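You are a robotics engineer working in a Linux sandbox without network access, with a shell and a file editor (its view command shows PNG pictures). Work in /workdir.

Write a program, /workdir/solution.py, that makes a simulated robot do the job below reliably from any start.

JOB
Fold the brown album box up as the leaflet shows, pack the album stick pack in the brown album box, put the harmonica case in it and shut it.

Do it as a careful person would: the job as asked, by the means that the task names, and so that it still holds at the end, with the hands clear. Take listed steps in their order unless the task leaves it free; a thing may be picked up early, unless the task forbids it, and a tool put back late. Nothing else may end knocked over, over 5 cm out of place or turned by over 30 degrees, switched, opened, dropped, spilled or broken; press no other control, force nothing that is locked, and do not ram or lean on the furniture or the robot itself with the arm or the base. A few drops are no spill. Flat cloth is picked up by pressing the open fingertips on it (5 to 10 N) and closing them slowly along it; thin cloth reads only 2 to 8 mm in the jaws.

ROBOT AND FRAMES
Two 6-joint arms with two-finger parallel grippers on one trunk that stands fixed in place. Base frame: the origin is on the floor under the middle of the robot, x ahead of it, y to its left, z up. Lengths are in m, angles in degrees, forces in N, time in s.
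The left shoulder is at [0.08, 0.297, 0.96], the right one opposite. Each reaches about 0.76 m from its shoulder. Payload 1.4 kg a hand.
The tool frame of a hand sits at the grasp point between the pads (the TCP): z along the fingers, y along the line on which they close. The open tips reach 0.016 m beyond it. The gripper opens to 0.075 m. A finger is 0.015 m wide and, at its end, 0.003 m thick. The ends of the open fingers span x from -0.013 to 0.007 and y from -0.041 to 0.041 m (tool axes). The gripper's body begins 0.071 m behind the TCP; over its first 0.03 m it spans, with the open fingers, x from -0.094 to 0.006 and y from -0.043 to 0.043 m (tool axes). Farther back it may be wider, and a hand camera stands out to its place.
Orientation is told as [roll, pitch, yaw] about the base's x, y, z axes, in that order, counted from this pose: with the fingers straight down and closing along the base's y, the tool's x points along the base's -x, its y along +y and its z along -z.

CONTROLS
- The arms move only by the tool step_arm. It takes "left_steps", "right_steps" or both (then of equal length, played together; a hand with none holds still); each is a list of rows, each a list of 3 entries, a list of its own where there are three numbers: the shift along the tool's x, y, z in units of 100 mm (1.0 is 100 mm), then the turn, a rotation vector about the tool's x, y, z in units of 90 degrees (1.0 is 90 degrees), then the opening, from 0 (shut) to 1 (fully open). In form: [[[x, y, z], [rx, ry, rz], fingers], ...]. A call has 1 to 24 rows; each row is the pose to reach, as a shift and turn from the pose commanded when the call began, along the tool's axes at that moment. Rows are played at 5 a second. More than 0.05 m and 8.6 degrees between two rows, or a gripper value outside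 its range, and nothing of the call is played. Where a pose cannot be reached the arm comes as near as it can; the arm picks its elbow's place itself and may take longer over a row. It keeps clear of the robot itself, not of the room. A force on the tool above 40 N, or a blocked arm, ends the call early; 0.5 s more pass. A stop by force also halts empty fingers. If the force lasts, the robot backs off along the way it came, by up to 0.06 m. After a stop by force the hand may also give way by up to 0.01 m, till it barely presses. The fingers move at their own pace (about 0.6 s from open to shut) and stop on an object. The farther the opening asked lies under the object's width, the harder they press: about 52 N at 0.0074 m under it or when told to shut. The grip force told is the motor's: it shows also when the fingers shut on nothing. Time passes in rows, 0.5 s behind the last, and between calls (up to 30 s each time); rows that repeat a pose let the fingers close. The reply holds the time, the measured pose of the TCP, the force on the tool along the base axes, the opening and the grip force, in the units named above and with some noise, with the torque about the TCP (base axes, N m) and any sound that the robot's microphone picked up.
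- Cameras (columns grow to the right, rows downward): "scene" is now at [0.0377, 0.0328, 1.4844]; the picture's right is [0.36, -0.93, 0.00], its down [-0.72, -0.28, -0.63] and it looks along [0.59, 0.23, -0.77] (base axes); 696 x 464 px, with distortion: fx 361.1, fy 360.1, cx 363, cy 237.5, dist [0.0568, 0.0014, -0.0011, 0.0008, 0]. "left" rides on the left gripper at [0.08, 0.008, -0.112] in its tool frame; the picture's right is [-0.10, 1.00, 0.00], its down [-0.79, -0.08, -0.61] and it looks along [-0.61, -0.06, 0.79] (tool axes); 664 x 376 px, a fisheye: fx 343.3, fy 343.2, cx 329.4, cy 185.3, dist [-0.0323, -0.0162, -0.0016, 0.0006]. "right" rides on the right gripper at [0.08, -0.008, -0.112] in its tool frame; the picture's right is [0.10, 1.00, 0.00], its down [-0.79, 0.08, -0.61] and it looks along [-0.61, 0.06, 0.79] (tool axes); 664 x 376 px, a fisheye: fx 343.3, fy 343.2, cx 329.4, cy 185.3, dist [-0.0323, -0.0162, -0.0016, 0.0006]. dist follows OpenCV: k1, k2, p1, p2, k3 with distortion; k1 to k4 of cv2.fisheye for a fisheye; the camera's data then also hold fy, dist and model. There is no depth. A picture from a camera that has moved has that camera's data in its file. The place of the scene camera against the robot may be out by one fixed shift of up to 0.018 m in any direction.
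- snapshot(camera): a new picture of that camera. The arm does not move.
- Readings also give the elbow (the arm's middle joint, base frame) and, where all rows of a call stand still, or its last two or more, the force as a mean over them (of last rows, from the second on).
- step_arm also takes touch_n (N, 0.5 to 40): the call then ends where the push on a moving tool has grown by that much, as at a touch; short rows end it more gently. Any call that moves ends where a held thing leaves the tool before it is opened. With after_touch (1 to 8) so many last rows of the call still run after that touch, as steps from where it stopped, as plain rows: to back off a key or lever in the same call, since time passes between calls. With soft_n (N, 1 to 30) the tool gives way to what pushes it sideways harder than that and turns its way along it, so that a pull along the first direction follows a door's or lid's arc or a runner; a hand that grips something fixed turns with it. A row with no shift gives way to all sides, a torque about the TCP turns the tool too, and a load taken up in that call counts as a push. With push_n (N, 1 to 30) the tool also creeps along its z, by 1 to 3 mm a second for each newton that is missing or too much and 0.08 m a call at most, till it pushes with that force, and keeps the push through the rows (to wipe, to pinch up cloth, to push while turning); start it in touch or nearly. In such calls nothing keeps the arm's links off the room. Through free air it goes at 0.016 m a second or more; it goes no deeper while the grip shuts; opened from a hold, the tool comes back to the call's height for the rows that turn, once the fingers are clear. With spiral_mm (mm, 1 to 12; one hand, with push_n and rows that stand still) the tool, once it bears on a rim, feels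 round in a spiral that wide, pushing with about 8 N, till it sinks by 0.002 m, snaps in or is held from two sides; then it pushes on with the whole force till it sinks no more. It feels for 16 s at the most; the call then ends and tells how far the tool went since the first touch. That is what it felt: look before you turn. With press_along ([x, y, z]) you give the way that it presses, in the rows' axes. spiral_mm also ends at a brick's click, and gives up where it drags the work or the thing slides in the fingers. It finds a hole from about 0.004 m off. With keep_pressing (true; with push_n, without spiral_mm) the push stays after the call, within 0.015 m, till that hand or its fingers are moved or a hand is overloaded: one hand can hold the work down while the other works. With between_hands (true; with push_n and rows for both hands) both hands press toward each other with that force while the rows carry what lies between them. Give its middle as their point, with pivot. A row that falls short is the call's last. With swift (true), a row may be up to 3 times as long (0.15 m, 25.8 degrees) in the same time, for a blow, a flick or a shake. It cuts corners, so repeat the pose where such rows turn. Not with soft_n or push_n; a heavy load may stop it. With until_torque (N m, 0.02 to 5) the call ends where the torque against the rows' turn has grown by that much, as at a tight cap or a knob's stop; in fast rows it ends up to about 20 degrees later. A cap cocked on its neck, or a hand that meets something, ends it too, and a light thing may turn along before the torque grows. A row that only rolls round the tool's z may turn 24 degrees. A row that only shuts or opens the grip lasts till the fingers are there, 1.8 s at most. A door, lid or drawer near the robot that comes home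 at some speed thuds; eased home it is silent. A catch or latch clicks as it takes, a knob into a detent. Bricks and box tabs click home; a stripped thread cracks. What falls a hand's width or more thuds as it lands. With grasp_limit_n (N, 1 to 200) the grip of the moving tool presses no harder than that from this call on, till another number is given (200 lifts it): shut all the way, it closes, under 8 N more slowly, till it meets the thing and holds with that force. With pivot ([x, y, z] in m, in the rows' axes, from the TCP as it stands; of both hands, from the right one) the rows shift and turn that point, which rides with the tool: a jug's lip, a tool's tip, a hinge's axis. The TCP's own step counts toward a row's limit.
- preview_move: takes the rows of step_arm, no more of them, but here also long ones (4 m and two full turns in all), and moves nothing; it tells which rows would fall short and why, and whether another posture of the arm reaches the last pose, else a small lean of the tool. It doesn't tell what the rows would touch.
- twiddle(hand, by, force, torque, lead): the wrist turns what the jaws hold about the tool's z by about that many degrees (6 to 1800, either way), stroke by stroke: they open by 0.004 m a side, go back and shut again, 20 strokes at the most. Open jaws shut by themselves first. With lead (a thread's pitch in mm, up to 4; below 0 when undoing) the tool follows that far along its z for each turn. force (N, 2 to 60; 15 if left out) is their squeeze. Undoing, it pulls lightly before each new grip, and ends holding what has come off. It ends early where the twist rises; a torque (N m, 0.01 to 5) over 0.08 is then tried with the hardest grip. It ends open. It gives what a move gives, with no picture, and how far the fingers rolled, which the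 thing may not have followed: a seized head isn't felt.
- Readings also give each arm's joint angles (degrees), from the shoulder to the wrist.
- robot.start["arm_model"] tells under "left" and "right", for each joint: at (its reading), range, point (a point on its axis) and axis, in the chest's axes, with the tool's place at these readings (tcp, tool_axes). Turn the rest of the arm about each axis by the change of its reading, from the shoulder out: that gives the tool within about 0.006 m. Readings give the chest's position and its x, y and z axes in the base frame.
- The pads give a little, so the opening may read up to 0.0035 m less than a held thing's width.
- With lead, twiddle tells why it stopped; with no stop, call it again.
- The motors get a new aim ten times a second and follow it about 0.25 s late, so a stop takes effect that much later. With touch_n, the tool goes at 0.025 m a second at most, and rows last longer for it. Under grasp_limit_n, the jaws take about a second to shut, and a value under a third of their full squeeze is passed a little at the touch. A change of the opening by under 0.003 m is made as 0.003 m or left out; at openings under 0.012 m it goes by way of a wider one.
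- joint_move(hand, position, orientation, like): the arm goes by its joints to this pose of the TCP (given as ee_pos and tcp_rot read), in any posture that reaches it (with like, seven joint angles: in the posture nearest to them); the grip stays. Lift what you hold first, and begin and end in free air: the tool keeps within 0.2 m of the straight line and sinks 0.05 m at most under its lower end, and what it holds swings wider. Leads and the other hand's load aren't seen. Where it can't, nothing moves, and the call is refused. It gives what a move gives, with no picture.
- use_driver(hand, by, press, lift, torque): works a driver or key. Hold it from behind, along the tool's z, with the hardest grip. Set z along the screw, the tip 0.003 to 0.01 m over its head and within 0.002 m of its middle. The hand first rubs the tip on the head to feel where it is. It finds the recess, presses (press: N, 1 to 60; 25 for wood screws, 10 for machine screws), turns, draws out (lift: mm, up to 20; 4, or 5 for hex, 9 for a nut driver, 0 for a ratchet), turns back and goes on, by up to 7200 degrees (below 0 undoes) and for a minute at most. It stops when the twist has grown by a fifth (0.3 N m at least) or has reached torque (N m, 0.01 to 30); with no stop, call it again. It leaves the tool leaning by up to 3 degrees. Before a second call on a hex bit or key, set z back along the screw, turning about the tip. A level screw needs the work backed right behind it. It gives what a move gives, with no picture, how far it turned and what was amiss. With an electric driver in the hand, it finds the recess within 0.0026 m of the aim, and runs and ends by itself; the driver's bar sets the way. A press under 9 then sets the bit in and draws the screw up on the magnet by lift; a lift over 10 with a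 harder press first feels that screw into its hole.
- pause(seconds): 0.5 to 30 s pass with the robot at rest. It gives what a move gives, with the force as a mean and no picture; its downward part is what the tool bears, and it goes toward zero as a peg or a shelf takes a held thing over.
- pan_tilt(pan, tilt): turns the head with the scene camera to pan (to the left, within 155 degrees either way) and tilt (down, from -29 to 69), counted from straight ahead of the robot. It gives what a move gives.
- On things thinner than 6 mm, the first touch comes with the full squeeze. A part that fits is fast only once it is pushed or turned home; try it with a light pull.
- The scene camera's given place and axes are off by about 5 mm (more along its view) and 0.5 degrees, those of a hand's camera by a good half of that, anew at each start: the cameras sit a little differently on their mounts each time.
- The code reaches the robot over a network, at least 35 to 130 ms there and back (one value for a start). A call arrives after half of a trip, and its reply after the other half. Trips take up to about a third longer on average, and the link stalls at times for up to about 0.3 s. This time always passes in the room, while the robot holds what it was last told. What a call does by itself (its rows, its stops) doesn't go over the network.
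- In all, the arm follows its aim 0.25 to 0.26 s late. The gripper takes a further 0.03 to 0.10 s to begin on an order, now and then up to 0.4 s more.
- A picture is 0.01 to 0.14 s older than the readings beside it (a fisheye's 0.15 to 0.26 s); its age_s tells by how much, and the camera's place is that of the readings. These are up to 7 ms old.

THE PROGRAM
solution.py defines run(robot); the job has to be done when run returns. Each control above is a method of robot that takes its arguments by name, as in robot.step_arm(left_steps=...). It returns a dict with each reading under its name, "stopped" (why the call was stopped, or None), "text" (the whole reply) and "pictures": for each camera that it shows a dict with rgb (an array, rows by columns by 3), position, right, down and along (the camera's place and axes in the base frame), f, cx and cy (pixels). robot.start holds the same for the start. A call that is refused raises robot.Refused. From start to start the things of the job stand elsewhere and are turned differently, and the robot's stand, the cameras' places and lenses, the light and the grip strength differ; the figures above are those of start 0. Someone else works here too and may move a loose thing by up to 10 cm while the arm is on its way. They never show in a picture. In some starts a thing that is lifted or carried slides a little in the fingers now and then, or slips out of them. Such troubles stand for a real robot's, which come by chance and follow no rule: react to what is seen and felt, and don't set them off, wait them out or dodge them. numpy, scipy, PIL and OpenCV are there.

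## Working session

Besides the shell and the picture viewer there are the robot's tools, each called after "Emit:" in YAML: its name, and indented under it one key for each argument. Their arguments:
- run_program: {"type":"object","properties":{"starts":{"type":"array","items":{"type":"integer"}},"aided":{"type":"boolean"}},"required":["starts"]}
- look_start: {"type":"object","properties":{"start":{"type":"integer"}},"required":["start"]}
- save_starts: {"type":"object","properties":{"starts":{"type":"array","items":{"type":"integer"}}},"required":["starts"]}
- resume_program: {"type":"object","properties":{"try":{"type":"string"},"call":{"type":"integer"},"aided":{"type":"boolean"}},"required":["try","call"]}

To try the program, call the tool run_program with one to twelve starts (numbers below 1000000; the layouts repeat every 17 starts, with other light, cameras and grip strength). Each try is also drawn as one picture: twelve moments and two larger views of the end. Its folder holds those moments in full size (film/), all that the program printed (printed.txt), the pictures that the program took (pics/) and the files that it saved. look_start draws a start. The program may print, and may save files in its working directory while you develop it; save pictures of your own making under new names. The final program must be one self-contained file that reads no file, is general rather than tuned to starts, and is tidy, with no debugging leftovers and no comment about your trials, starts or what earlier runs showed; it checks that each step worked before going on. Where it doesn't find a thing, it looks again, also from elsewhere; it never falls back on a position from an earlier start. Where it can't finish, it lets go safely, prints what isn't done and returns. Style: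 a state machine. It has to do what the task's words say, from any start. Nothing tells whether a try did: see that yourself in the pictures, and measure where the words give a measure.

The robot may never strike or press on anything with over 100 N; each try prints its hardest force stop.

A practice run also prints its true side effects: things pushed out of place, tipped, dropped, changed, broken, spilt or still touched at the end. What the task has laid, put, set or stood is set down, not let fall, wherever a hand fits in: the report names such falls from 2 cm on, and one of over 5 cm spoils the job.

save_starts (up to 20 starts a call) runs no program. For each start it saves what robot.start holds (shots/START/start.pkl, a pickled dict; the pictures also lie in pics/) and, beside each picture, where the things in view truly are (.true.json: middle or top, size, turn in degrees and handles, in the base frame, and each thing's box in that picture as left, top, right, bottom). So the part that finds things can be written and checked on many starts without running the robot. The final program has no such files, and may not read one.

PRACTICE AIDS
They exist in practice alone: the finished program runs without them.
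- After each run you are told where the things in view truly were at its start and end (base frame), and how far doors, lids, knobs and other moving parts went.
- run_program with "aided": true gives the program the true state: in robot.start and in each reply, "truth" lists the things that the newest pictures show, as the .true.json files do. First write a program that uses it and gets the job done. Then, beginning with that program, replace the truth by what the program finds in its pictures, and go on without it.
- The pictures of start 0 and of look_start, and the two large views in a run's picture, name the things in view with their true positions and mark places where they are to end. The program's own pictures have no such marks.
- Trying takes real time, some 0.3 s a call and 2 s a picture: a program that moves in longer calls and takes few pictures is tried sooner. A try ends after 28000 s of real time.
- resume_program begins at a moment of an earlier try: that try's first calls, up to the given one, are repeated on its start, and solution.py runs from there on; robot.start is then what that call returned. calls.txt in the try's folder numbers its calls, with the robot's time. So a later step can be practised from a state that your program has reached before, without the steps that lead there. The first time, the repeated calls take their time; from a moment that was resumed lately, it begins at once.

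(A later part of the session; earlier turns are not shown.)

```bash
cd /workdir/dev; cat src/30_est.py src/35_find.py
```

```text
# ---------------------------------------------------------------- pictures

def finger_outline(sign):
    """Points and directions along the contour of a fully open fingertip, in the tool frame."""
    corners = np.array([(-23.8, 37.8, -6), (-6, 37.8, 16), (5.4, 37.8, 16), (5.4, 40.7, 16), (5.4, 44.7, -6)])
    corners = corners * (1, sign, 1) / 1000
    shares = (np.linspace(0, 0.85, 9), np.linspace(0.2, 0.8, 7), np.linspace(0.4, 0.6, 3), np.linspace(0.12, 1, 12))
    steps = np.diff(corners, axis=0)
    return (np.vstack([c + np.outer(k, d) for c, d, k in zip(corners, steps, shares)]),
            np.vstack([np.tile(d, (len(k), 1)) for d, k in zip(steps, shares)]))


def paint_hull(mask, camera, corners):
    i, j = np.triu_indices(len(corners), 1)
    k = np.linspace(0, 1, 6)[:, None, None]
    points = (corners[i] * k + corners[j] * (1 - k)).reshape(-1, 3)
    points = points[(points - camera.place) @ camera.axes[2] > 0.005]
    if len(points) > 2:
        cv2.fillConvexPoly(mask, cv2.convexHull(camera.project(points).astype(np.int32)), 1)


def hand_hulls(width):
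    w = width / 2
    finger = np.array([(0.006, w, 0.017), (-0.008, w, 0.017), (0.006, w + 0.003, 0.017), (-0.008, w + 0.003, 0.017),
                       (0.006, w, -0.062), (-0.09, w, -0.062), (0.006, w + 0.019, -0.062), (-0.09, w + 0.01, -0.062)])
    reach = max(0.045, w + 0.02)
    body = np.array([(x, y, z) for x in (-0.094, 0.007) for y in (-reach, reach) for z in (-0.068, -0.1)])
    return [finger, finger * (1, -1, 1), body]


CUBE = np.array([(x, y, z) for x in (-1, 1) for y in (-1, 1) for z in (-1, 1)], float)
PLATFORM = (np.array([-0.3, -0.43, 0.80]), np.array([0.168, 0.43, 0.885]))


def best_along(strength, k, least):
    best = np.clip(np.argmax(strength * (1 - 0.3 * (k / (k[-1] + 0.5)) ** 2), 1), 1, len(k) - 2)
    a, b, c = (strength[np.arange(len(best)), best + i] for i in (-1, 0, 1))
    shift = k[best] + np.clip(0.25 * (a - c) / np.minimum(a - 2 * b + c, -1e-6), -0.5, 0.5)
    return shift, (b > least) & (a > 0) & (c > 0)


def step_along(image, blind, pixels, normals, reach, least):
    """For each pixel, how far along its normal the image falls most steeply, and whether it does at all."""
    k = np.arange(-reach - 2, reach + 2.01, 0.5)
    grid = pixels[:, None] + normals[:, None] * k[None, :, None]
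    aside = (normals[:, ::-1] * (1.5, -1.5))[:, None]
    profile = (sample(image, grid) + sample(image, grid + aside) + sample(image, grid - aside)) / 3
    fall = profile[:, :-6] - profile[:, 6:]
    return best_along(np.where(sample(blind, grid[:, 3:-3]) > 0, 0, fall), k[3:-3], least)


def ridge_along(image, blind, pixels, normals, reach, least):
    """For each pixel, how far along its normal the image has a ridge, and whether it has one at all."""
    k = np.arange(-reach - 5, reach + 5.01, 0.5)
    grid = pixels[:, None] + normals[:, None] * k[None, :, None]
    profile = np.mean([sample(image, grid + (normals[:, ::-1] * (s, -s))[:, None]) for s in (-4, -2, 0, 2, 4)], 0)
    rise = profile[:, 9:-9] - np.maximum(profile[:, :-18], profile[:, 18:])
    return best_along(np.where(sample(blind, grid[:, 9:-9]) > 0, 0, rise), k[9:-9], least)


class View:
    """One picture with the arms' readings at that time."""

    def __init__(self, name, picture, arms):
        self.name, self.picture, self.arms = name, picture, arms
        self.rgb = cv2.GaussianBlur(picture["rgb"].astype(np.float32), (0, 0), 0.7)
        self.chroma = self.rgb / (self.rgb.sum(2, keepdims=True) + 25)
        red = self.chroma @ (1, 0, -1)
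        grey = (abs(red) < 0.12) & (self.rgb.sum(2) > 200)
        grey &= red <= (np.percentile(red[grey], 30) if grey.any() else 0)
        self.neutral = np.median(self.chroma[grey], axis=0) if grey.any() else np.zeros(3)
        self.brown = self.tint((1, 0, -1))      # naught on the table, 0.16 on card
        self.blind = None

    def tint(self, colour):
        return (self.chroma - self.neutral) @ np.array(colour, np.float32)

    @cached_property
    def card(self):
        """One where the picture shows card, minus one where it shows none, naught where the robot is."""
        return np.clip((self.brown - 0.1) / 0.04, -1, 1) * (1 - self.blind)

    @cached_property
    def flutes(self):
        """How much the picture is speckled with small dark holes, as the card's cut edges are."""
        light = cv2.GaussianBlur(np.log(self.picture["rgb"].sum(2, dtype=np.float32) + 40), (0, 0), 0.6)
        holes = cv2.morphologyEx(light, cv2.MORPH_BLACKHAT, cv2.getStructuringElement(cv2.MORPH_ELLIPSE, (7, 7)))
        return cv2.GaussianBlur(holes, (0, 0), 1.3)


# ---------------------------------------------------------------- what is known of the arms, cameras and card

class Belief:
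    """Kalman filter over the errors of arms and cameras, the card's place and its creases' angles."""

    FLEX = np.array([0, 0.03, 0.02, 0.4, 0.9, 0.7])       # degrees a N m that the readings miss
    PLAY = np.array([0.2, 0.05, 0.02, 0.05, 0.05, 0.04])   # degrees that a link trails its motor
    ARM = ([(0, s) for s in (1, 1.5, 2, 3.5, 1.5, 3.5)]                              # joint zeros
           + [(0, 12), (0, 6), (0, 4), (0, 0.4), (-0.7, 0.6), (0, 0.3)]              # root
           + [(0, s) for s in (2.3, 2.3, 3.6, 0.3, 0.3, 0.3)]                        # camera mount
           + [(-0.4, 0.2), (0, 0.8), (-1.8, 0.9)])                                   # lens
    SCENE = [(0, s) for s in (12, 12, 14, 0.6, 0.6, 0.6, 0.5)]
    JITTER = (0.35, 0.35, 0.35, 0.1, 0.1, 0.1)

    def __init__(self, start):
        blocks = {"left": self.ARM, "right": self.ARM, "scene": self.SCENE, "box": [(0, 1)] * 3,
                  "creases": [(0, 0.05)] * len(CREASES), "jitter": [(0, s) for s in self.JITTER]}
        ends = np.cumsum([len(b) for b in blocks.values()])
        self.part = {name: np.arange(end - len(b), end) for (name, b), end in zip(blocks.items(), ends)}
        prior = np.array(sum(blocks.values(), []), float)
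        self.x, self.cov = prior[:, 0].copy(), np.diag(prior[:, 1] ** 2)
        self.mount = {}
        for hand in ROOT:
            picture, R = start["pictures"][hand], from_rpy(start[hand + "_tcp_rot"])
            axes = np.array([picture["right"], picture["down"], picture["along"]], float)
            self.mount[hand] = ((np.array(picture["position"]) - start[hand + "_ee_pos"]) @ R, axes @ R)

    # -- the card

    @property
    def box(self):
        return self.x[self.part["box"]]

    def angles(self, x=None):
        return dict(zip(CREASES, (self.x if x is None else x)[self.part["creases"]]))

    def frames(self, x=None):
        x = self.x if x is None else x
        return CARD.frames(x[self.part["box"]], self.angles(x))

    def slot(self, crease):
        return self.part["creases"][CREASES.index(crease)]

    def reset(self, index, value, spread):
        index = np.atleast_1d(index)
        self.x[index] = value
        self.cov[index, :] = self.cov[:, index] = 0
        self.cov[index, index] = np.square(spread)

    def loosen(self, index, spread):
        self.cov[index, index] += np.square(spread)

    # -- the arms

    def link_error(self, hand, q, lag, load, x=None):
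        zeros = (self.x if x is None else x)[self.part[hand][:6]]
        return zeros + self.FLEX * (gravity_torque(hand, q) + load) - self.PLAY * lag

    def root_error(self, hand, x=None):
        e = (self.x if x is None else x)[self.part[hand][6:12]]
        return e[:3] / 1000, rot(e[3:])

    def true_link(self, hand, q, x=None):
        """Where the tool truly is at these angles of the links."""
        p, R = forward(hand, q)[:2]
        shift, turn = self.root_error(hand, x)
        return ROOT[hand] + shift + turn @ (p - ROOT[hand]), turn @ R

    def true_tool(self, hand, q, lag, load, x=None):
        """Where the tool truly is at these readings."""
        return self.true_link(hand, q + self.link_error(hand, q, lag, load, x), x)

    def link_angles(self, hand, p, R):
        """Angles of the links that put the tool truly at this pose, and the arm's slack."""
        shift, turn = self.root_error(hand)
        return inverse(hand, ROOT[hand] + (p - ROOT[hand] - shift) @ turn, turn.T @ R)

    # -- the cameras

    def camera(self, view, x=None):
        """The camera of a view and, for a hand's camera, the tool's pose."""
        x = self.x if x is None else x
        e, jitter, picture = x[self.part[view.name]], x[self.part["jitter"]], view.picture
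        if view.name == "scene":
            axes = np.array([picture["right"], picture["down"], picture["along"]], float)
            place = np.array(picture["position"]) + (e[:3] + jitter[:3]) / 1000
            return Camera(picture, place, rot(e[3:6] + jitter[3:] / 5) @ axes, (e[6], 0, 0)), None
        p, R = self.true_tool(view.name, *view.arms[view.name][:3], x)
        p, R = p + jitter[:3] / 1000, rot(jitter[3:]) @ R
        place, axes = self.mount[view.name]
        place = p + R @ (place + e[12:15] @ axes / 1000)
        return Camera(picture, place, rot(e[15:18]).T @ axes @ R.T, e[18:21]), (p, R)

    def admit(self, view):
        """Starts work on a new picture and marks the pixels that the robot covers."""
        self.reset(self.part["jitter"], 0, self.JITTER)
        camera, _ = self.camera(view)
        mask = np.zeros(view.brown.shape, np.uint8)
        for hand, (q, lag, load, width) in view.arms.items():
            p, R = self.true_tool(hand, q, lag, load)
            for hull in hand_hulls(width):
                paint_hull(mask, camera, hull @ R.T + p)
            joints = forward(hand, q)[2]
            limbs = [(joints[0] - EZ * 0.06, joints[1]), (joints[1], joints[2]), (joints[2], joints[3])]
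            if hand != view.name:
                limbs += [(joints[3], joints[4]), (joints[4], p + R @ (-0.044, 0, -0.11))]
                paint_hull(mask, camera, np.vstack([CUBE * 0.025 + (0.08, 0, -0.12), (-0.04, 0, -0.14)]) @ R.T + p)
            for a, b in limbs[:2 if hand == view.name else None]:
                paint_hull(mask, camera, np.vstack([a + CUBE * 0.036, b + CUBE * 0.036]))
        low, high = PLATFORM
        for y in np.linspace(low[1], high[1], 9)[:-1]:
            corners = [(x, y + dy, z) for x in (0.0, high[0]) for dy in (0, high[1] / 4) for z in (low[2], high[2])]
            paint_hull(mask, camera, np.array(corners))
        if camera.fisheye:
            rows, columns = np.indices(mask.shape)
            mask[np.hypot(columns - camera.middle[0], rows - camera.middle[1]) > 335] = 1
        view.blind = cv2.dilate(mask, np.ones((7, 7), np.uint8)).astype(np.float32)

    def solve(self, residual, used, start, scale):
        """Robust iterated update from the present belief; gives the new state and its covariance."""
        x = start.copy()
        for _ in range(3):
            r = residual(x)
            J = np.empty((len(r), len(used)))
            for k, i in enumerate(used):
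                y = x.copy()
                y[i] += 0.01
                J[:, k] = (residual(y) - r) / 0.01
            weight = 1 / (1 + (r / scale) ** 2) / max(scale, 0.8) ** 2
            info = J.T @ (J * weight[:, None])
            gain = self.cov[:, used] @ np.linalg.inv(np.eye(len(used)) + info @ self.cov[np.ix_(used, used)])
            x = self.x + gain @ (info @ (x - self.x)[used] - J.T @ (weight * r))
        cov = self.cov - gain @ info @ self.cov[used]
        return x, (cov + cov.T) / 2

    def fit_fingers(self, view):
        """Learns how a hand's camera is mounted from the open fingertips in its picture."""
        camera, (p, R) = self.camera(view)
        red = view.rgb[..., 0] / 200
        level = np.log(red + 0.05)
        shifts = np.stack(np.meshgrid(*[np.arange(-18, 19.0)] * 2), -1).reshape(-1, 1, 2)
        found = []
        for sign in (1, -1):
            points, along = finger_outline(sign)
            pixels = camera.project(points @ R.T + p)
            normals = unit((camera.project((points + along * 0.01) @ R.T + p) - pixels)[:, ::-1] * (1, -1))
            normals *= np.sign(((pixels - pixels.mean(0)) * normals).sum())
            rise = sample(level, pixels + shifts + normals * 2) - sample(level, pixels + shifts - normals * 2)
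            score = np.minimum(rise, 0.6).mean(1)
            if score.max() < 0.45:
                return False
            pixels = pixels + shifts[score.argmax()]
            shift, ok = step_along(red, np.zeros_like(red), pixels, -normals, 3, 0.06)
            found.append((points[ok], (pixels - normals * shift[:, None])[ok], normals[ok]))
        points, targets, normals = (np.vstack(a) for a in zip(*found))

        def residual(x):
            seen, (p, R) = self.camera(view, x)
            return ((seen.project(points @ R.T + p) - targets) * normals).sum(1)

        x = self.x
        for scale in (10, 2, 1):
            x, cov = self.solve(residual, self.part[view.name][12:], x, scale)
        if np.median(abs(residual(x))) > 0.5:
            return False
        self.x, self.cov = x, cov
        return True

    def unknowns(self, view):
        loose = [i for i in self.part["creases"] if self.cov[i, i] > 0.01]
        return np.concatenate([self.part[view.name], self.part["box"], self.part["jitter"], loose]).astype(int)

    def fit_card(self, view, x, reaches):
        """Fits the card's edges to a picture from this state on; gives a state, its covariance and the share that fits."""
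        used, cov, share = self.unknowns(view), self.cov, 0.0

        def residual(x):
            return ((self.camera(view, x)[0].project(CARD.points(self.frames(x), which)) - targets) * normals).sum(1)

        for reach in reaches:
            frames, camera = self.frames(x), self.camera(view, x)[0]
            found, expected = [], 0
            for edges, seek, image, least in ((CARD.contours, step_along, view.brown, 0.05),
                                              (CARD.rims, ridge_along, view.flutes, 0.05)):
                which, pixels, normals = edges(frames, camera)
                shift, ok = seek(image, view.blind, pixels, normals, reach, least)
                found.append((which[ok], (pixels + normals * shift[:, None])[ok], normals[ok]))
                expected += (sample(view.blind, pixels) == 0).sum()
            which, targets, normals = (np.concatenate(a) for a in zip(*found))
            if len(which) < 20:
                return self.x, self.cov, 0.0
            x, cov = self.solve(residual, used, x, 0.25 * reach)
            share = (abs(residual(x)) < 1.2).sum() / expected
        return x, cov, share


# ---------------------------------------------------------------- finding things on the table

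class Chart:
    """A square map of the table's plane; columns run along x and rows along y."""

    def __init__(self, middle, half, cell):
        self.middle, self.cell, self.count = np.array(middle[:2], float), cell, int(half / cell)
        self.shape = (2 * self.count + 1,) * 2

    def warp(self, camera, image, falloff=0):
        """The picture laid on the table; far parts count for less by this power of their distance."""
        k = np.arange(-self.count, self.count + 1) * self.cell
        ground = np.dstack([*np.meshgrid(self.middle[0] + k, self.middle[1] + k), np.full(self.shape, TABLE)])
        rays = unit(ground - camera.place)
        pixels = np.where((rays @ camera.axes[2] > 0.1)[..., None], camera.project(ground), -9)
        laid = cv2.remap(image.astype(np.float32), pixels.astype(np.float32), None, cv2.INTER_LINEAR)
        return laid * (abs(rays[..., 2]) ** falloff).astype(np.float32) if falloff else laid

    def fill(self, polygons, ring=0):
        """Ones within the polygons, and minus ones in a ring of this width round them."""
        mask = np.zeros(self.shape, np.float32)
        for polygon in polygons:
            corners = (np.array(polygon)[:, :2] - self.middle) / self.cell + self.count
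            cv2.fillConvexPoly(mask, cv2.convexHull(np.round(corners * 8).astype(np.int32)), 1, shift=3)
        size = 2 * int(ring / self.cell) + 1
        return 2 * mask - cv2.dilate(mask, cv2.getStructuringElement(cv2.MORPH_ELLIPSE, (size, size)))

    def overlay(self, level, stencil, turns):
        """The footing of the stencil's middle at which it agrees best with the map, and how well."""
        best, middle = (-np.inf,), (len(stencil) - 1) / 2
        for turn in turns:
            turned = cv2.warpAffine(stencil, cv2.getRotationMatrix2D((middle, middle), -turn, 1), stencil.shape)
            _, score, _, corner = cv2.minMaxLoc(cv2.matchTemplate(level.astype(np.float32), turned, cv2.TM_CCORR))
            best = max(best, (score, corner, turn))
        place = self.middle + (np.array(best[1]) + middle - self.count) * self.cell
        return Footing(place, best[2]), best[0] / abs(stencil).sum()

    def search(self, level, stencil, span):
        rough = self.overlay(level, stencil, range(-span, span + 1, 4))[0]
        return self.overlay(level, stencil, rough.turn + np.arange(-3, 3.1))


def shadow(camera, points):
    """Where the rays from the camera through these points meet the table."""
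    rays = points - camera.place
    return camera.place + rays * ((TABLE - camera.place[2]) / np.minimum(rays[..., 2:], -0.01))


def rectangle(length, width):
    return np.array([(1, 1, 0), (-1, 1, 0), (-1, -1, 0), (1, -1, 0)]) * (length / 2, width / 2, 0)


class Footing:
    """Where a thing stands on the table and how it is turned."""

    def __init__(self, place, turn):
        self.place, self.turn, self.R = np.array([*place[:2], TABLE]), turn, rot(EZ * turn)

    def world(self, points):
        return self.place + np.asarray(points) @ self.R.T

    def local(self, points):
        return (points - self.place) @ self.R


WORKSPACE = (0.5, 0.15)
TABLE_SIZE = np.array([0.80, 0.935])
LEAFLET = np.array([(x, y, z) for x, z in ((0, 0), (0.134, 0.265), (0.193, 0)) for y in (-0.21, 0.21)])


def overlay_card(belief, view, x, span, turn):
    """Slides and turns the card's shadow over the picture; gives the state at which it lies best."""
    camera, box = belief.camera(view, x)[0], belief.part["box"]
    cell, middle = 0.0025 if camera.fisheye and turn < 20 else 0.005, x[box][:2] / 1000
    chart = Chart(middle, 0.4 + span, cell)
    stencil = Chart(middle, 0.4, cell).fill([shadow(camera, slab) for slab in CARD.slabs(belief.frames(x))], 0.02)
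    footing, _ = chart.search(chart.warp(camera, view.card, 2 * camera.fisheye), stencil, turn)
    x = x.copy()
    x[box] = (*footing.place[:2] * 1000, x[box][2] + footing.turn)
    return x


def scan_crease(belief, view, x, crease, angles):
    """Tries these angles of a crease against the picture; gives the state with the best."""
    camera, moving, x = belief.camera(view, x)[0], carried_by(crease), x.copy()
    still, scores = np.zeros(view.card.shape, np.uint8), []
    for i, slab in enumerate(CARD.slabs(belief.frames(x))):
        if i not in moving:
            paint_hull(still, camera, slab)
    flutes = np.minimum(view.flutes, 0.2) * (1 - view.blind)
    for angle in angles:
        x[belief.slot(crease)] = angle
        frames, mask = belief.frames(x), still.copy()
        slabs = CARD.slabs(frames)
        for i in moving:
            paint_hull(mask, camera, slabs[i])
        _, pixels, normals = CARD.rims(frames, camera, moving)
        beside = np.maximum(sample(flutes, pixels + normals * 6), sample(flutes, pixels - normals * 6))
        scores.append(view.card[mask > 0].sum() + 400 * (sample(flutes, pixels) - beside).sum())
    x[belief.slot(crease)] = angles[np.argmax(scores)]
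    return x


def locate(belief, view, unsure=None, span=0.03, turn=4):
    """Brings the belief into line with a picture; `unsure` gives the range of each crease that may be anywhere in it."""
    box, x = belief.part["box"], overlay_card(belief, view, belief.x, span, turn)
    for crease, (low, high) in (unsure or {}).items():
        x = scan_crease(belief, view, x, crease, np.arange(low, high + 1, 2.5))
    if unsure:
        x = overlay_card(belief, view, x, 0.01, 0)
    kept = belief.x.copy(), belief.cov.copy()
    for crease in unsure or ():
        belief.reset(belief.slot(crease), x[belief.slot(crease)], 6)
    belief.loosen(box, np.maximum(abs(x - belief.x)[box] - (8, 8, 3), 0))
    x, cov, share = belief.fit_card(view, x, (10, 6, 3, 3) if view.name != "scene" else (5, 3, 3))
    belief.x, belief.cov = (x, cov) if share > 0.55 else kept
    return share > 0.55


def find_table_and_leaflet(view, camera, frames):
    """The table is the patch of the colour that surrounds the card; the leaflet's foot is a straight gap in it."""
    chart, frame = Chart(WORKSPACE, 1.1, 0.005), Chart((0, 0), 0.68, 0.005)
    seen = chart.warp(camera, 1 - view.blind) > 0.99
    brown, light = (chart.warp(camera, image) for image in (view.brown, np.log(view.rgb.sum(2) + 1)))
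    card = chart.fill(CARD.slabs(frames), 0.01) != 0
    around = (chart.fill(CARD.slabs(frames), 0.05) != 0) & ~card & seen
    alike = np.minimum((0.016 - abs(brown - np.percentile(brown[around], 35))) / 0.006,
                       (0.45 - abs(light - np.median(light[around]))) / 0.1)
    alike = np.where(card, 1, np.clip(alike, -1, 1) * seen)
    top = frame.fill([rectangle(*TABLE_SIZE)], 0.05)
    table, _ = chart.search(np.maximum(alike, -0.3), top, 90)
    foot = frame.fill([rectangle(0.12, 0.42) + (0.06, 0, 0)], 0.03)
    foot[:, frame.count + 6:] = np.maximum(foot[:, frame.count + 6:], 0) / 3
    leaflet, score = chart.search(-alike * chart.fill([table.world(rectangle(*TABLE_SIZE - 0.04))]), foot, 100)
    hidden = chart.fill([shadow(camera, leaflet.world(LEAFLET))])
    table, _ = chart.overlay(alike * (1 - hidden) + hidden * 0.3, top, leaflet.turn + np.arange(-2, 3.0))
    return (table, leaflet) if score > 0.6 else (None, None)


class Item:
    """A thing to be packed: a block that is told by its colour."""

    DIRECTIONS = np.array([(cos(a), sin(a)) for a in range(0, 360, 12)])

    def __init__(self, name, size, colour, berth):
        self.name, self.dimensions, self.colour, self.berth = name, np.array(size), np.array(colour), berth
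        self.size, self.footing = self.dimensions, None

    def corners(self, footing=None, size=None):
        return (footing or self.footing).world((CUBE + EZ) * (self.size if size is None else size) / 2)

    def top(self):
        grid = [(x, y, 1) for x in np.linspace(-0.5, 0.5, 11) for y in np.linspace(-0.5, 0.5, 5)]
        return self.footing.world(grid * self.size)

    def find(self, view, camera, table):
        """Fits the block, flat or on edge, to the patch of its colour; tells whether it was there."""
        patch = (view.tint(self.colour) > 0.13) & (view.blind == 0)
        patch = cv2.morphologyEx(patch.astype(np.uint8), cv2.MORPH_CLOSE, np.ones((3, 3), np.uint8))
        cut = cv2.dilate(np.pad(view.blind[2:-2, 2:-2], 2, constant_values=1), np.ones((5, 5), np.uint8))
        fits = []
        for outline in cv2.findContours(patch, cv2.RETR_EXTERNAL, cv2.CHAIN_APPROX_NONE)[0]:
            pixels = outline[:, 0]
            ground = shadow(camera, camera.place + camera.rays(pixels))
            area = cv2.contourArea(cv2.convexHull(ground[:, :2].astype(np.float32))) / self.dimensions[:2].prod()
            if not 0.4 < area < 3.5 or (abs(table.local(ground.mean(0))[:2]) > TABLE_SIZE / 2 + 0.04).any():
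                continue
            extent = ground[:, :2] @ self.DIRECTIONS.T
            whole = cut[tuple(pixels[extent.argmax(0)].T[::-1])] == 0
            if whole.mean() < 0.6:
                continue

            def misfit(x, size):
                edge = shadow(camera, self.corners(Footing(x[:2] / 1000, x[2]), size))[:, :2] @ self.DIRECTIONS.T
                excess = (edge.max(0) - extent.max(0)) * 1000 - blur
                return np.where(excess > 0, excess * (0.05 + 0.6 * whole), excess)

            blur = np.linalg.norm(ground.mean(0) - camera.place) / camera.focal[0] * 500
            axis = np.linalg.svd(ground[:, :2] - ground[:, :2].mean(0), full_matrices=False)[2][0]
            for size, handicap in ((self.dimensions, 1), (self.dimensions[[0, 2, 1]], 3)):
                fit = least_squares(misfit, [*ground.mean(0)[:2] * 1000, np.arctan2(axis[1], axis[0]) / RAD],
                                    loss="soft_l1", args=(size,))
                fits.append((abs(fit.fun).mean() * handicap, Footing(fit.x[:2] / 1000, fit.x[2]), size))
        error, footing, size = min(fits, key=lambda fit: fit[0], default=(np.inf, None, None))
        if error < 5:
            self.footing, self.size = footing, size
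        return error < 5


def packing_list():
    return [Item("album stick pack", (0.085, 0.05, 0.018), (1, -1, 0), -38),
            Item("harmonica case", (0.108, 0.036, 0.023), (-1.4, 0, 1.4), 40)]
```

```bash
cd /workdir/dev; cat src/40_arm.py src/50_strokes.py
```

```text
# ---------------------------------------------------------------- moving the arms

class Pose:
    """A point of the tool at a place, with the tool's axes, its opening and the push that it is to give."""

    def __init__(self, at, R, width, point=TIP, push=(0, 0, 0), twist=(0, 0, 0), aim=None):
        self.at, self.R, self.width, self.point = np.asarray(at, float), R, width, np.asarray(point, float)
        self.push, self.twist = np.asarray(push, float), np.asarray(twist, float)
        self.aim = width if aim is None else aim        # the opening that is asked for

    @property
    def tcp(self):
        return self.at - self.R @ self.point

    def but(self, **changes):
        fields = dict(vars(self), aim=None) if "width" in changes else vars(self)
        return Pose(**{**fields, **changes})

    def towards(self, other, k):
        mixed = {name: value + (getattr(other, name) - value) * k for name, value in vars(self).items()}
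        return Pose(**{**mixed, "R": self.R @ rot(rotvec(self.R.T @ other.R) * k)})


def row_count(a, b):
    """The number of rows that the step from one command to another takes."""
    return int(max(np.linalg.norm(b[0] - a[0]) / 0.047, np.linalg.norm(rotvec(a[1].T @ b[1])) / 8.3)) + 1


def joint_rows(hand, a, b):
    """The number of rows for an even move between two sets of joint angles."""
    poses = [forward(hand, q) for q in np.linspace(a, b, 7)]
    return int(6 * max(max(np.linalg.norm(v[0] - u[0]) / 0.043, np.linalg.norm(rotvec(u[1].T @ v[1])) / 7.8)
                       for u, v in zip(poses, poses[1:]))) + 1


def between(a, b, count):
    turn = rotvec(a[1].T @ b[1])
    return [(a[0] + (b[0] - a[0]) * k, a[1] @ rot(turn * k), b[2]) for k in np.arange(1, count + 1) / count]


class Arm:
    """Turns true poses into commands that allow for the soft joints and their friction."""

    def __init__(self, hand, rig):
        self.hand, self.rig = hand, rig
        self.stiction = np.array([0.15, 0.3, 0.35, 0.45, 0.45, 0.3])
        self.command = self.read()
        self.opening = min(FULL_OPEN, self.width)
        self.drift, self.load = np.zeros(6), np.zeros(6)      # which way each joint last moved, and its load
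        self.goal, self.lead = None, np.zeros(3)              # the last pose asked for, and how far beyond it aims

    def read(self):
        return np.array(self.rig.reply[self.hand + "_ee_pos"]), from_rpy(self.rig.reply[self.hand + "_tcp_rot"])

    @property
    def q(self):
        return inverse(self.hand, *self.read())[0]

    @property
    def width(self):
        return self.rig.reply[self.hand + "_gripper_width"]

    def friction(self, q, load=0):
        return self.stiction + 0.07 * abs(gravity_torque(self.hand, q) + load) / STIFFNESS

    def strain(self):
        return inverse(self.hand, *self.command)[0] - self.q

    def state(self):
        q = self.q
        lag = np.clip((self.strain() + self.load / STIFFNESS) / self.friction(q, self.load), -1, 1)
        return q, lag, self.load, self.width

    def tool(self):
        return self.rig.belief.true_tool(self.hand, *self.state()[:3])

    def here(self, point=TIP):
        p, R = self.tool()
        return Pose(p + R @ point, R, self.width, point, aim=self.opening)

    def felt(self, point=TIP):
        """The push that the tool gives at this point, from how far the joints trail their commands."""
        q = self.q
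        p, R, points, axes = forward(self.hand, q)
        friction = self.friction(q, self.load)
        lever = np.cross(axes, p + R @ point - points) / (STIFFNESS * friction)[:, None]
        return np.linalg.lstsq(lever, self.strain() / friction - self.drift, rcond=None)[0]

    def motor_angles(self, pose):
        """The readings at which the tool truly has this pose, and the load on the joints there."""
        belief = self.rig.belief
        q = belief.link_angles(self.hand, pose.tcp, pose.R)[0]
        p, R, points, axes = forward(self.hand, q)
        load = -(np.cross(axes, p + R @ pose.point - points) @ pose.push + axes @ pose.twist)
        return q - belief.link_error(self.hand, q, 0, load), load

    def plan(self, way, speed, spin):
        """Commands, five a second, along straight lines from the last goal through the poses of `way`."""
        last = self.goal or self.here(way[0].point)
        before, rows = self.motor_angles(last)[0], []
        for goal in way:
            goal = goal.but(at=goal.at + self.lead)
            count = max(np.linalg.norm(goal.at - last.at) / speed, np.linalg.norm(rotvec(last.R.T @ goal.R)) / spin,
                        np.linalg.norm(goal.push - last.push) / 25, 0.01)
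            count = int(np.ceil(count * 5))
            for k in range(1, count + 1):
                pose = last.towards(goal, k / count)
                q, self.load = self.motor_angles(pose)
                self.drift = np.clip(self.drift + (q - before) / 0.1, -1, 1)
                give = self.drift * (self.friction(q, self.load) + Belief.PLAY) - self.load / STIFFNESS
                row = (*forward(self.hand, q + give)[:2], pose.aim)
                rows += between(rows[-1], row, row_count(rows[-1], row)) if rows else [row]
                before = q
            last = goal
        self.goal = last
        return rows

    def glide(self, *way, **options):
        return self.rig.move({self: way}, **options)

    def swing(self, path, width):
        """Moves the links through these angles, in free air, and learns how much the joints stick."""
        rows, before = [], path[0]
        for goal in path[1:]:
            for q in np.linspace(before, goal, joint_rows(self.hand, before, goal) + 1)[1:]:
                self.drift = np.clip(self.drift + (q - before) / 0.1, -1, 1)
                motors = q - self.rig.belief.link_error(self.hand, q, 0, 0)
                row = (*forward(self.hand, motors + self.drift * (self.friction(q) + Belief.PLAY))[:2], width)
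                rows += between(rows[-1], row, row_count(rows[-1], row)) if rows else [row]
                before = q
        self.goal, self.lead, self.load = None, np.zeros(3), np.zeros(6)
        if not self.rig.play({self: rows + rows[-1:]}):
            return False
        excess = np.clip(self.strain() * self.drift - self.friction(self.q), -0.3, 0.3)
        self.stiction = np.maximum(self.stiction + 0.15 * excess * (abs(path[-1] - path[-2]) > 3), 0.05)
        return True


class Rig:
    """The robot with its latest readings."""

    def __init__(self, robot):
        self.robot, self.reply, self.clicks = robot, robot.start, 0
        self.belief = Belief(robot.start)
        self.arms = {hand: Arm(hand, self) for hand in ROOT}

    def call(self, control, **arguments):
        self.reply = {**self.reply, **getattr(self.robot, control)(**arguments)}
        self.clicks += "".join(re.findall("heard:.*", self.reply["text"])).count("click")
        return self.reply

    def play(self, plans, **options):
        """Sends planned commands; tells whether all of them were played."""
        length = max(len(rows) for rows in plans.values())
        plans = {arm: (rows + rows[-1:] * length)[:length] for arm, rows in plans.items()}
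        for _ in range(length // 24 + 12):
            lead = max(row_count(arm.command, rows[0]) for arm, rows in plans.items())
            plans = {arm: between(arm.command, rows[0], lead) + rows[1:] for arm, rows in plans.items()}
            steps = {}
            for arm, rows in plans.items():
                p0, R0 = arm.command
                steps[arm.hand + "_steps"] = [[((p - p0) @ R0 * 10).tolist(), (rotvec(R0.T @ R) / 90).tolist(),
                                               float(np.clip(aim / FULL_OPEN, 0, 1))] for p, R, aim in rows[:24]]
            reply = self.call("step_arm", **steps, **options)
            stop = reply["stopped"] or ""
            cut_short = stop or "out of reach" in reply["text"]
            for arm, rows in plans.items():
                arm.command, arm.opening = (arm.read() if cut_short else rows[:24][-1][:2]), rows[:24][-1][2]
            if cut_short and "held thing" not in stop:
                for arm in plans:
                    arm.goal, arm.load = None, np.zeros(6)
                return False
            done = int(re.search(r"row (\d+)", stop).group(1)) - 1 if stop else 24
            plans = {arm: rows[done:] for arm, rows in plans.items() if rows[done:]}
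            if not plans:
                return True
        return False

    def move(self, ways, speed=0.08, spin=35, dwell=0, **options):
        """Moves one or both hands through their poses."""
        plans = {arm: arm.plan(way, speed, spin) for arm, way in ways.items()}
        return self.play({arm: rows + rows[-1:] * dwell for arm, rows in plans.items()}, **options)

    def follow(self, goals, limit=0.025, **options):
        """Moves each hand to its pose, and aims the farther from then on, the more it trails."""
        self.move({arm: [goal] for arm, goal in goals.items()}, **{"speed": 0.05, **options})
        for arm, goal in goals.items():
            short = goal.at - arm.here(goal.point).at
            arm.lead = np.clip(arm.lead + 0.7 * unit(short) * max(np.linalg.norm(short) - 0.001, 0), -limit, limit)

    def view(self, name):
        picture = self.call("snapshot", camera=name)["pictures"][name]
        view = View(name, picture, {hand: arm.state() for hand, arm in self.arms.items()})
        self.belief.admit(view)
        return view


# ---------------------------------------------------------------- strokes that fold the card

WIDE = FULL_OPEN * 1000
LENGTH = {"side": 49.2, "wing": 42.2, "flap": 43.3, "front": 48.9, "back": 48.9}


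def on_card(frames, x, y, z):
    """The place of a point that is given in mm from the middle of the box's base."""
    return frames[1][0] + frames[0][0] @ (x, y, z) / 1000


class Straddle:
    """A hand set across a crease; places are (out, up) in mm from the middle of the crease."""

    def __init__(self, frames, crease, along, flip, lean):
        self.crease, self.along, self.flip = crease, along, flip
        self.length, self.cost = LENGTH[crease.split()[0]], abs(lean) / 3
        _, point, out, _ = PANELS[crease]
        self.out = frames[0][0] @ (*out, 0)
        self.axis = np.cross(self.out, EZ)
        self.origin = on_card(frames, *point, THICK / 2) + self.axis * along / 1000
        self.upright = rot(self.out * lean) @ np.array([-flip * self.axis, flip * self.out, -EZ]).T
        self.corner = -0.0055 * np.sign(self.upright[2, 0].round(2))

    def pose(self, place, aside, tilt, gap, press=0, inward=0, twist=0, squeeze=0):
        """The point of the fingers' end that lies `aside` mm outward of their middle is at `place`."""
        return Pose(self.origin + (self.out * place[0] + EZ * place[1]) / 1000, rot(self.axis * tilt) @ self.upright,
                    gap / 1000, (self.corner, self.flip * aside / 1000, TIP_Z), -EZ * press - self.out * inward,
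                    -self.axis * twist, max(gap - squeeze, 0) / 1000)

    def measure(self, arm, aside=0):
        """The place where such a point of the fingers' end is now."""
        at = arm.here(self.pose((0, 0), aside, 0, 0).point).at - self.origin
        return np.array([at @ self.out, at[2]]) * 1000


class Folder(Straddle):
    """Folds a short panel: the inner finger holds the card down and the outer one works the free edge."""

    PRESS = 17

    def __init__(self, frames, crease, along, flip, lean=0):
        super().__init__(frames, crease, along, flip, lean)
        self.top = 28 if crease.startswith("side") else 32
        R, offset = (part[NAMES.index(PANELS[crease][0])] for part in frames)
        self.afloat = offset + R @ frames[0][0].T @ (self.origin - frames[1][0])     # the crease, when not pressed
        self.slope = np.arcsin((R @ frames[0][0].T @ self.out)[2]) / RAD
        self.cost += abs(along) / 8 if crease.startswith("side") else 0

    @property
    def outline(self):
        return [self.vantage(), self.toe((self.length, 55), -20, 60), self.toe((self.length + 8, 0), -20, 60, press=3),
                self.heel(22, 0, WIDE, press=self.PRESS), self.heel(22, self.top - 6, 70, press=self.PRESS),
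                self.heel(45, self.top, 35, press=self.PRESS)]

    def vantage(self):
        return self.pose((-20, 72 + (self.afloat[2] - self.origin[2]) * 1000), 0, 0, WIDE)

    def edge(self, angle):
        """The lower corner of the panel's free edge."""
        return polar(self.length, angle) + polar(THICK / 2, angle - 90)

    def edge_height(self, angle):
        return (self.afloat[2] - TABLE) * 1000 + self.edge(angle + self.slope)[1]

    def heel(self, depth, tilt, gap, up=0, **loads):
        """The inner finger stands `depth` mm inside the crease."""
        return self.pose((-depth - 3, 1.5 + up), -gap / 2 - 3, tilt, gap, **loads)

    def toe(self, place, tilt, gap, **loads):
        """The outer fingertip is at `place`."""
        return self.pose(place, gap / 2, tilt, gap, **loads)

    def lift(self, arm, angle, top=26):
        """Pinches the edge of a panel that lies flat against the inner finger, and rocks the hand back on that."""
        reach = self.edge(angle)[0]
        arm.glide(self.toe((reach + 7, 45), -4.5, WIDE), self.toe((reach + 7, 5), -4.5, WIDE))
        arm.glide(self.toe((reach + 7, -1.5), -4.5, WIDE, press=2.5),
                  self.toe((reach - 2, -1.5), -4.5, WIDE, press=2, inward=1), speed=0.02)
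        now = self.measure(arm, WIDE / 2)[0]
        self.origin = self.origin + self.out * min(0, now - reach) / 1000
        depth = WIDE - max(now, reach)
        x, z = self.edge(np.arange(angle, 75.0)) + [[depth + 3], [-1.5]]
        overlap = max(0.0, z[0] + 3)
        spans = np.sqrt(x * x + z * z - overlap ** 2)
        tilts = (np.arctan2(z, x) - np.arctan2(overlap, spans)) / RAD
        arm.glide(self.heel(depth, -3.5, WIDE, press=3, twist=0.12), self.heel(depth, -2.3, WIDE, press=20, twist=0.2),
                  self.heel(depth, -2.3, spans[0] - 3, press=20, twist=0.2, inward=4, squeeze=15),
                  dwell=4, grasp_limit_n=17)
        slack = arm.width * 1000 - spans[0]
        arm.glide(*[self.heel(depth, t, np.interp(t, tilts, spans) + slack, press=21, inward=3, squeeze=3.3 + t / 8)
                    for t in np.linspace(-2.3, top, 5)[1:]], spin=45, grasp_limit_n=200)
        arm.glide(self.heel(depth, top, WIDE, press=6), dwell=2)
        arm.glide(self.heel(depth, 0, WIDE, press=1), self.heel(depth, 0, WIDE, 45))

    def scoop(self, arm, angle, top=20):
        """Gets the outer finger under the raised edge, closes on the panel and turns it up."""
        height, room = (self.afloat[2] - self.origin[2]) * 1000, self.edge_height(angle)
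        self.origin, angle = self.afloat, angle + self.slope
        first = float(np.clip(angle - 30 + min(height, 8), -22, 0))
        bite = min((self.length + 4) * sin(angle - first), (room - 1) / cos(first))
        press = 3 if bite * cos(first) > room - 3 else 0

        def pose(a, tilt, spare=0, up=0, **loads):
            sunk = np.clip(self.edge(a)[1] - self.edge(angle)[1], 0, height) - np.interp(a, (65, 100), (0, height + 5))
            gap = (bite * cos(a - tilt) + THICK) / sin(a - tilt)
            return self.toe(self.edge(a) + (spare, -sunk) + polar(up - bite, tilt + 90), tilt, gap + spare, **loads)

        arm.glide(pose(angle, first, 8, 50), pose(angle, first, 8, 8))
        arm.glide(pose(angle, first, 8, press=press), speed=0.03)
        arm.glide(pose(angle, first, press=press), speed=0.02, grasp_limit_n=200)
        for part in np.split(np.linspace(angle, 90 + top, 25)[1:], 4):
            arm.glide(*[pose(a, max(first, a - 90), squeeze=6, press=press * 0.7) for a in part], speed=0.03)
        rest = self.edge(0.5 * (90 + top))[0]
        back = [self.pose(polar(self.length - bite, 90 + t) + (0, 5), 0, t, 3, squeeze=3) for t in (top / 2, 0, -11)]
        arm.glide(*back, self.toe((rest + 8, 30), -11, 45), self.toe((rest + 12, 64), 0, 55), speed=0.04)

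    def iron(self, arm, angle, goal):
        """Folds a half raised panel far over and keeps it there, so that it springs back to upright."""
        depth = min(WIDE - self.edge(angle)[0] - 7, self.length + 6)
        arm.glide(self.heel(depth, -2.3, WIDE, 45), self.heel(depth, -2.3, WIDE, 8))
        arm.glide(self.heel(depth, -2.3, WIDE, press=3), speed=0.02)
        depth = -self.measure(arm, -WIDE / 2 - 3)[0] - 3
        foot = np.array([-depth - 3, 1.5])
        if depth * cos(self.top) < self.length:
            goal = min(goal, 88 + self.top + np.arcsin(depth * cos(self.top) / self.length) / RAD)
        arm.glide(self.heel(depth, -2.3, WIDE, press=self.PRESS),
                  self.heel(depth, -2.3, depth + self.edge(angle)[0] + 3, press=self.PRESS), grasp_limit_n=8)
        way = []
        for a in np.append(np.arange(angle, goal - 2, 4), goal):
            tilt = np.clip(max((a - angle) * 0.4, (a - 65) * 0.65) - 1, 0, self.top)
            x, z = self.edge(a) - foot
            span = x * cos(tilt) + z * sin(tilt)
            if a > 90 + tilt:
                tilt = min(tilt, bearing(self.edge(a) * (1 - 9 / self.length) - foot))
                span = ((depth + 3) * sin(a) + 1.5 * cos(a) + 1.5) / sin(a - tilt)
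            way.append(self.heel(depth, tilt, span - 3, press=self.PRESS, squeeze=1))
        for k in range(0, len(way), 8):
            arm.glide(*way[k:k + 8])
        arm.rig.call("pause", seconds=6)
        arm.glide(*[self.heel(depth, tilt, gap, press=10) for gap in np.linspace(span - 3, WIDE, 5)[1:]],
                  self.heel(depth, 0, WIDE, press=2), self.heel(depth, 0, WIDE, 66), grasp_limit_n=200)
        return goal


class EarTurner:
    """Takes an ear from above and swings it about its upright crease."""

    def __init__(self, frames, crease, flip, first):
        parent, point, out, _ = PANELS[crease]
        R, offset = (part[NAMES.index(parent)] for part in frames)
        self.out = R @ (*out, 0)
        self.axis = np.cross(self.out, R[:, 2])
        self.up = self.axis * np.sign(self.axis[2])
        self.origin = offset + R @ (np.sign(point[0]) * 127, point[1], THICK / 2) / 1000
        self.flip, self.first, self.cost = flip, first, first / 10

    @property
    def outline(self):
        return [self.vantage(0), self.pose(85, 30, 45), self.pose(0, 45, 0, self.first)] + [
            self.pose(a, 3) for a in np.linspace(self.first, 156, 5)]

    def vantage(self, angle):
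        return self.pose(angle, WIDE, 55, max(angle, self.first))

    def pose(self, angle, gap, up=0, turn=None, squeeze=0, press=0):
        out = rot(self.axis * angle) @ self.out
        x = rot(self.axis * (angle if turn is None else turn)) @ self.out * self.flip
        return Pose(self.origin + (out * (40 + 5 * self.flip) + self.up * up) / 1000,
                    np.array([x, np.cross(-self.up, x), -self.up]).T, gap / 1000, push=-EZ * press,
                    aim=max(gap - squeeze, 0) / 1000)

    def swing(self, arm, angle, goal):
        first = max(angle, self.first)
        arm.glide(self.pose(angle, 40, 35, first), self.pose(angle, 40, 0, first), dwell=1)
        arm.glide(self.pose((angle + first) / 2, 20, 0, first), self.pose(first, 3, squeeze=3),
                  dwell=2, speed=0.03, grasp_limit_n=200)
        arm.glide(*[self.pose(a, 3, squeeze=3, press=3) for a in np.linspace(first, goal, int((goal - first) / 7.5) + 2)])
        arm.rig.call("pause", seconds=6)
        rest = goal * 0.57
        arm.glide(*[self.pose(a, 3, squeeze=3, press=3) for a in np.linspace(goal, rest, 10)[1:]])
        arm.glide(self.pose(rest, 30), self.pose(rest, 30), self.pose(rest, 30, 45))


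class Dragger:
    """Slides the card over the table with both fingertips pressed on its base."""

    WAYS = (range(0, 360, 30), (0, 15, 30))

    def __init__(self, frames, heading, lean):
        self.at, self.R = on_card(frames, 0, 0, THICK), frames[0][0] @ facing(heading, lean)
        self.cost = lean / 5

    @property
    def outline(self):
        return [self.pose(80), self.pose(press=8)]

    def pose(self, up=0, press=0, pull=(0, 0, 0)):
        return Pose(self.at + EZ * up / 1000, self.R, FULL_OPEN, TIP + EX * 0.005 * (self.cost > 0), pull - EZ * press)

    def take(self, arm):
        arm.glide(self.pose(10))
        arm.glide(self.pose(press=8), speed=0.02)

    def moving(self, way):
        return self.pose(press=8, pull=way * 3)

    def leave(self, arm):
        arm.glide(self.pose(press=1), self.pose(80))


class WallHolder:
    """Holds a side wall from above, to slide the box or to pitch it about its back crease."""

    WAYS = (("side L", "side R"), (28,), (1, -1), range(-20, 30, 5))

    def __init__(self, frames, side, y, flip, lean):
        R, offset = (part[NAMES.index(side)] for part in frames)
        self.R, self.origin = frames[0][0], frames[1][0]
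        self.point = (offset + R @ (np.sign(PANELS[side][1][0]) * 0.125, y / 1000, 0.0015) - self.origin) @ self.R * 1000
        self.axes = rot(-EX * lean) @ np.array([-flip * EY, -flip * EX, -EZ]).T
        self.cost = abs(lean) / 5

    @property
    def outline(self):
        return [self.pose(0, WIDE, 55), self.pose(0)]

    def pose(self, pitch, gap=3, up=0, press=0):
        hinge, turn = np.array([0, HALF_Y, THICK / 2]), rot(-EX * pitch)
        at = hinge + turn @ (self.point + EZ * up - hinge)
        return Pose(self.origin + self.R @ at / 1000, self.R @ turn @ self.axes, gap / 1000, push=-EZ * press,
                    aim=0 if gap <= 3 else None)

    def take(self, arm):
        arm.glide(self.pose(0, 32, 40), self.pose(0, 32), dwell=1)
        arm.glide(self.pose(0), dwell=4, grasp_limit_n=200)

    def moving(self, way):
        return self.pose(0)

    def leave(self, arm):
        arm.glide(self.pose(0, 28), dwell=2)
        arm.glide(self.pose(0, 28, 55))
```

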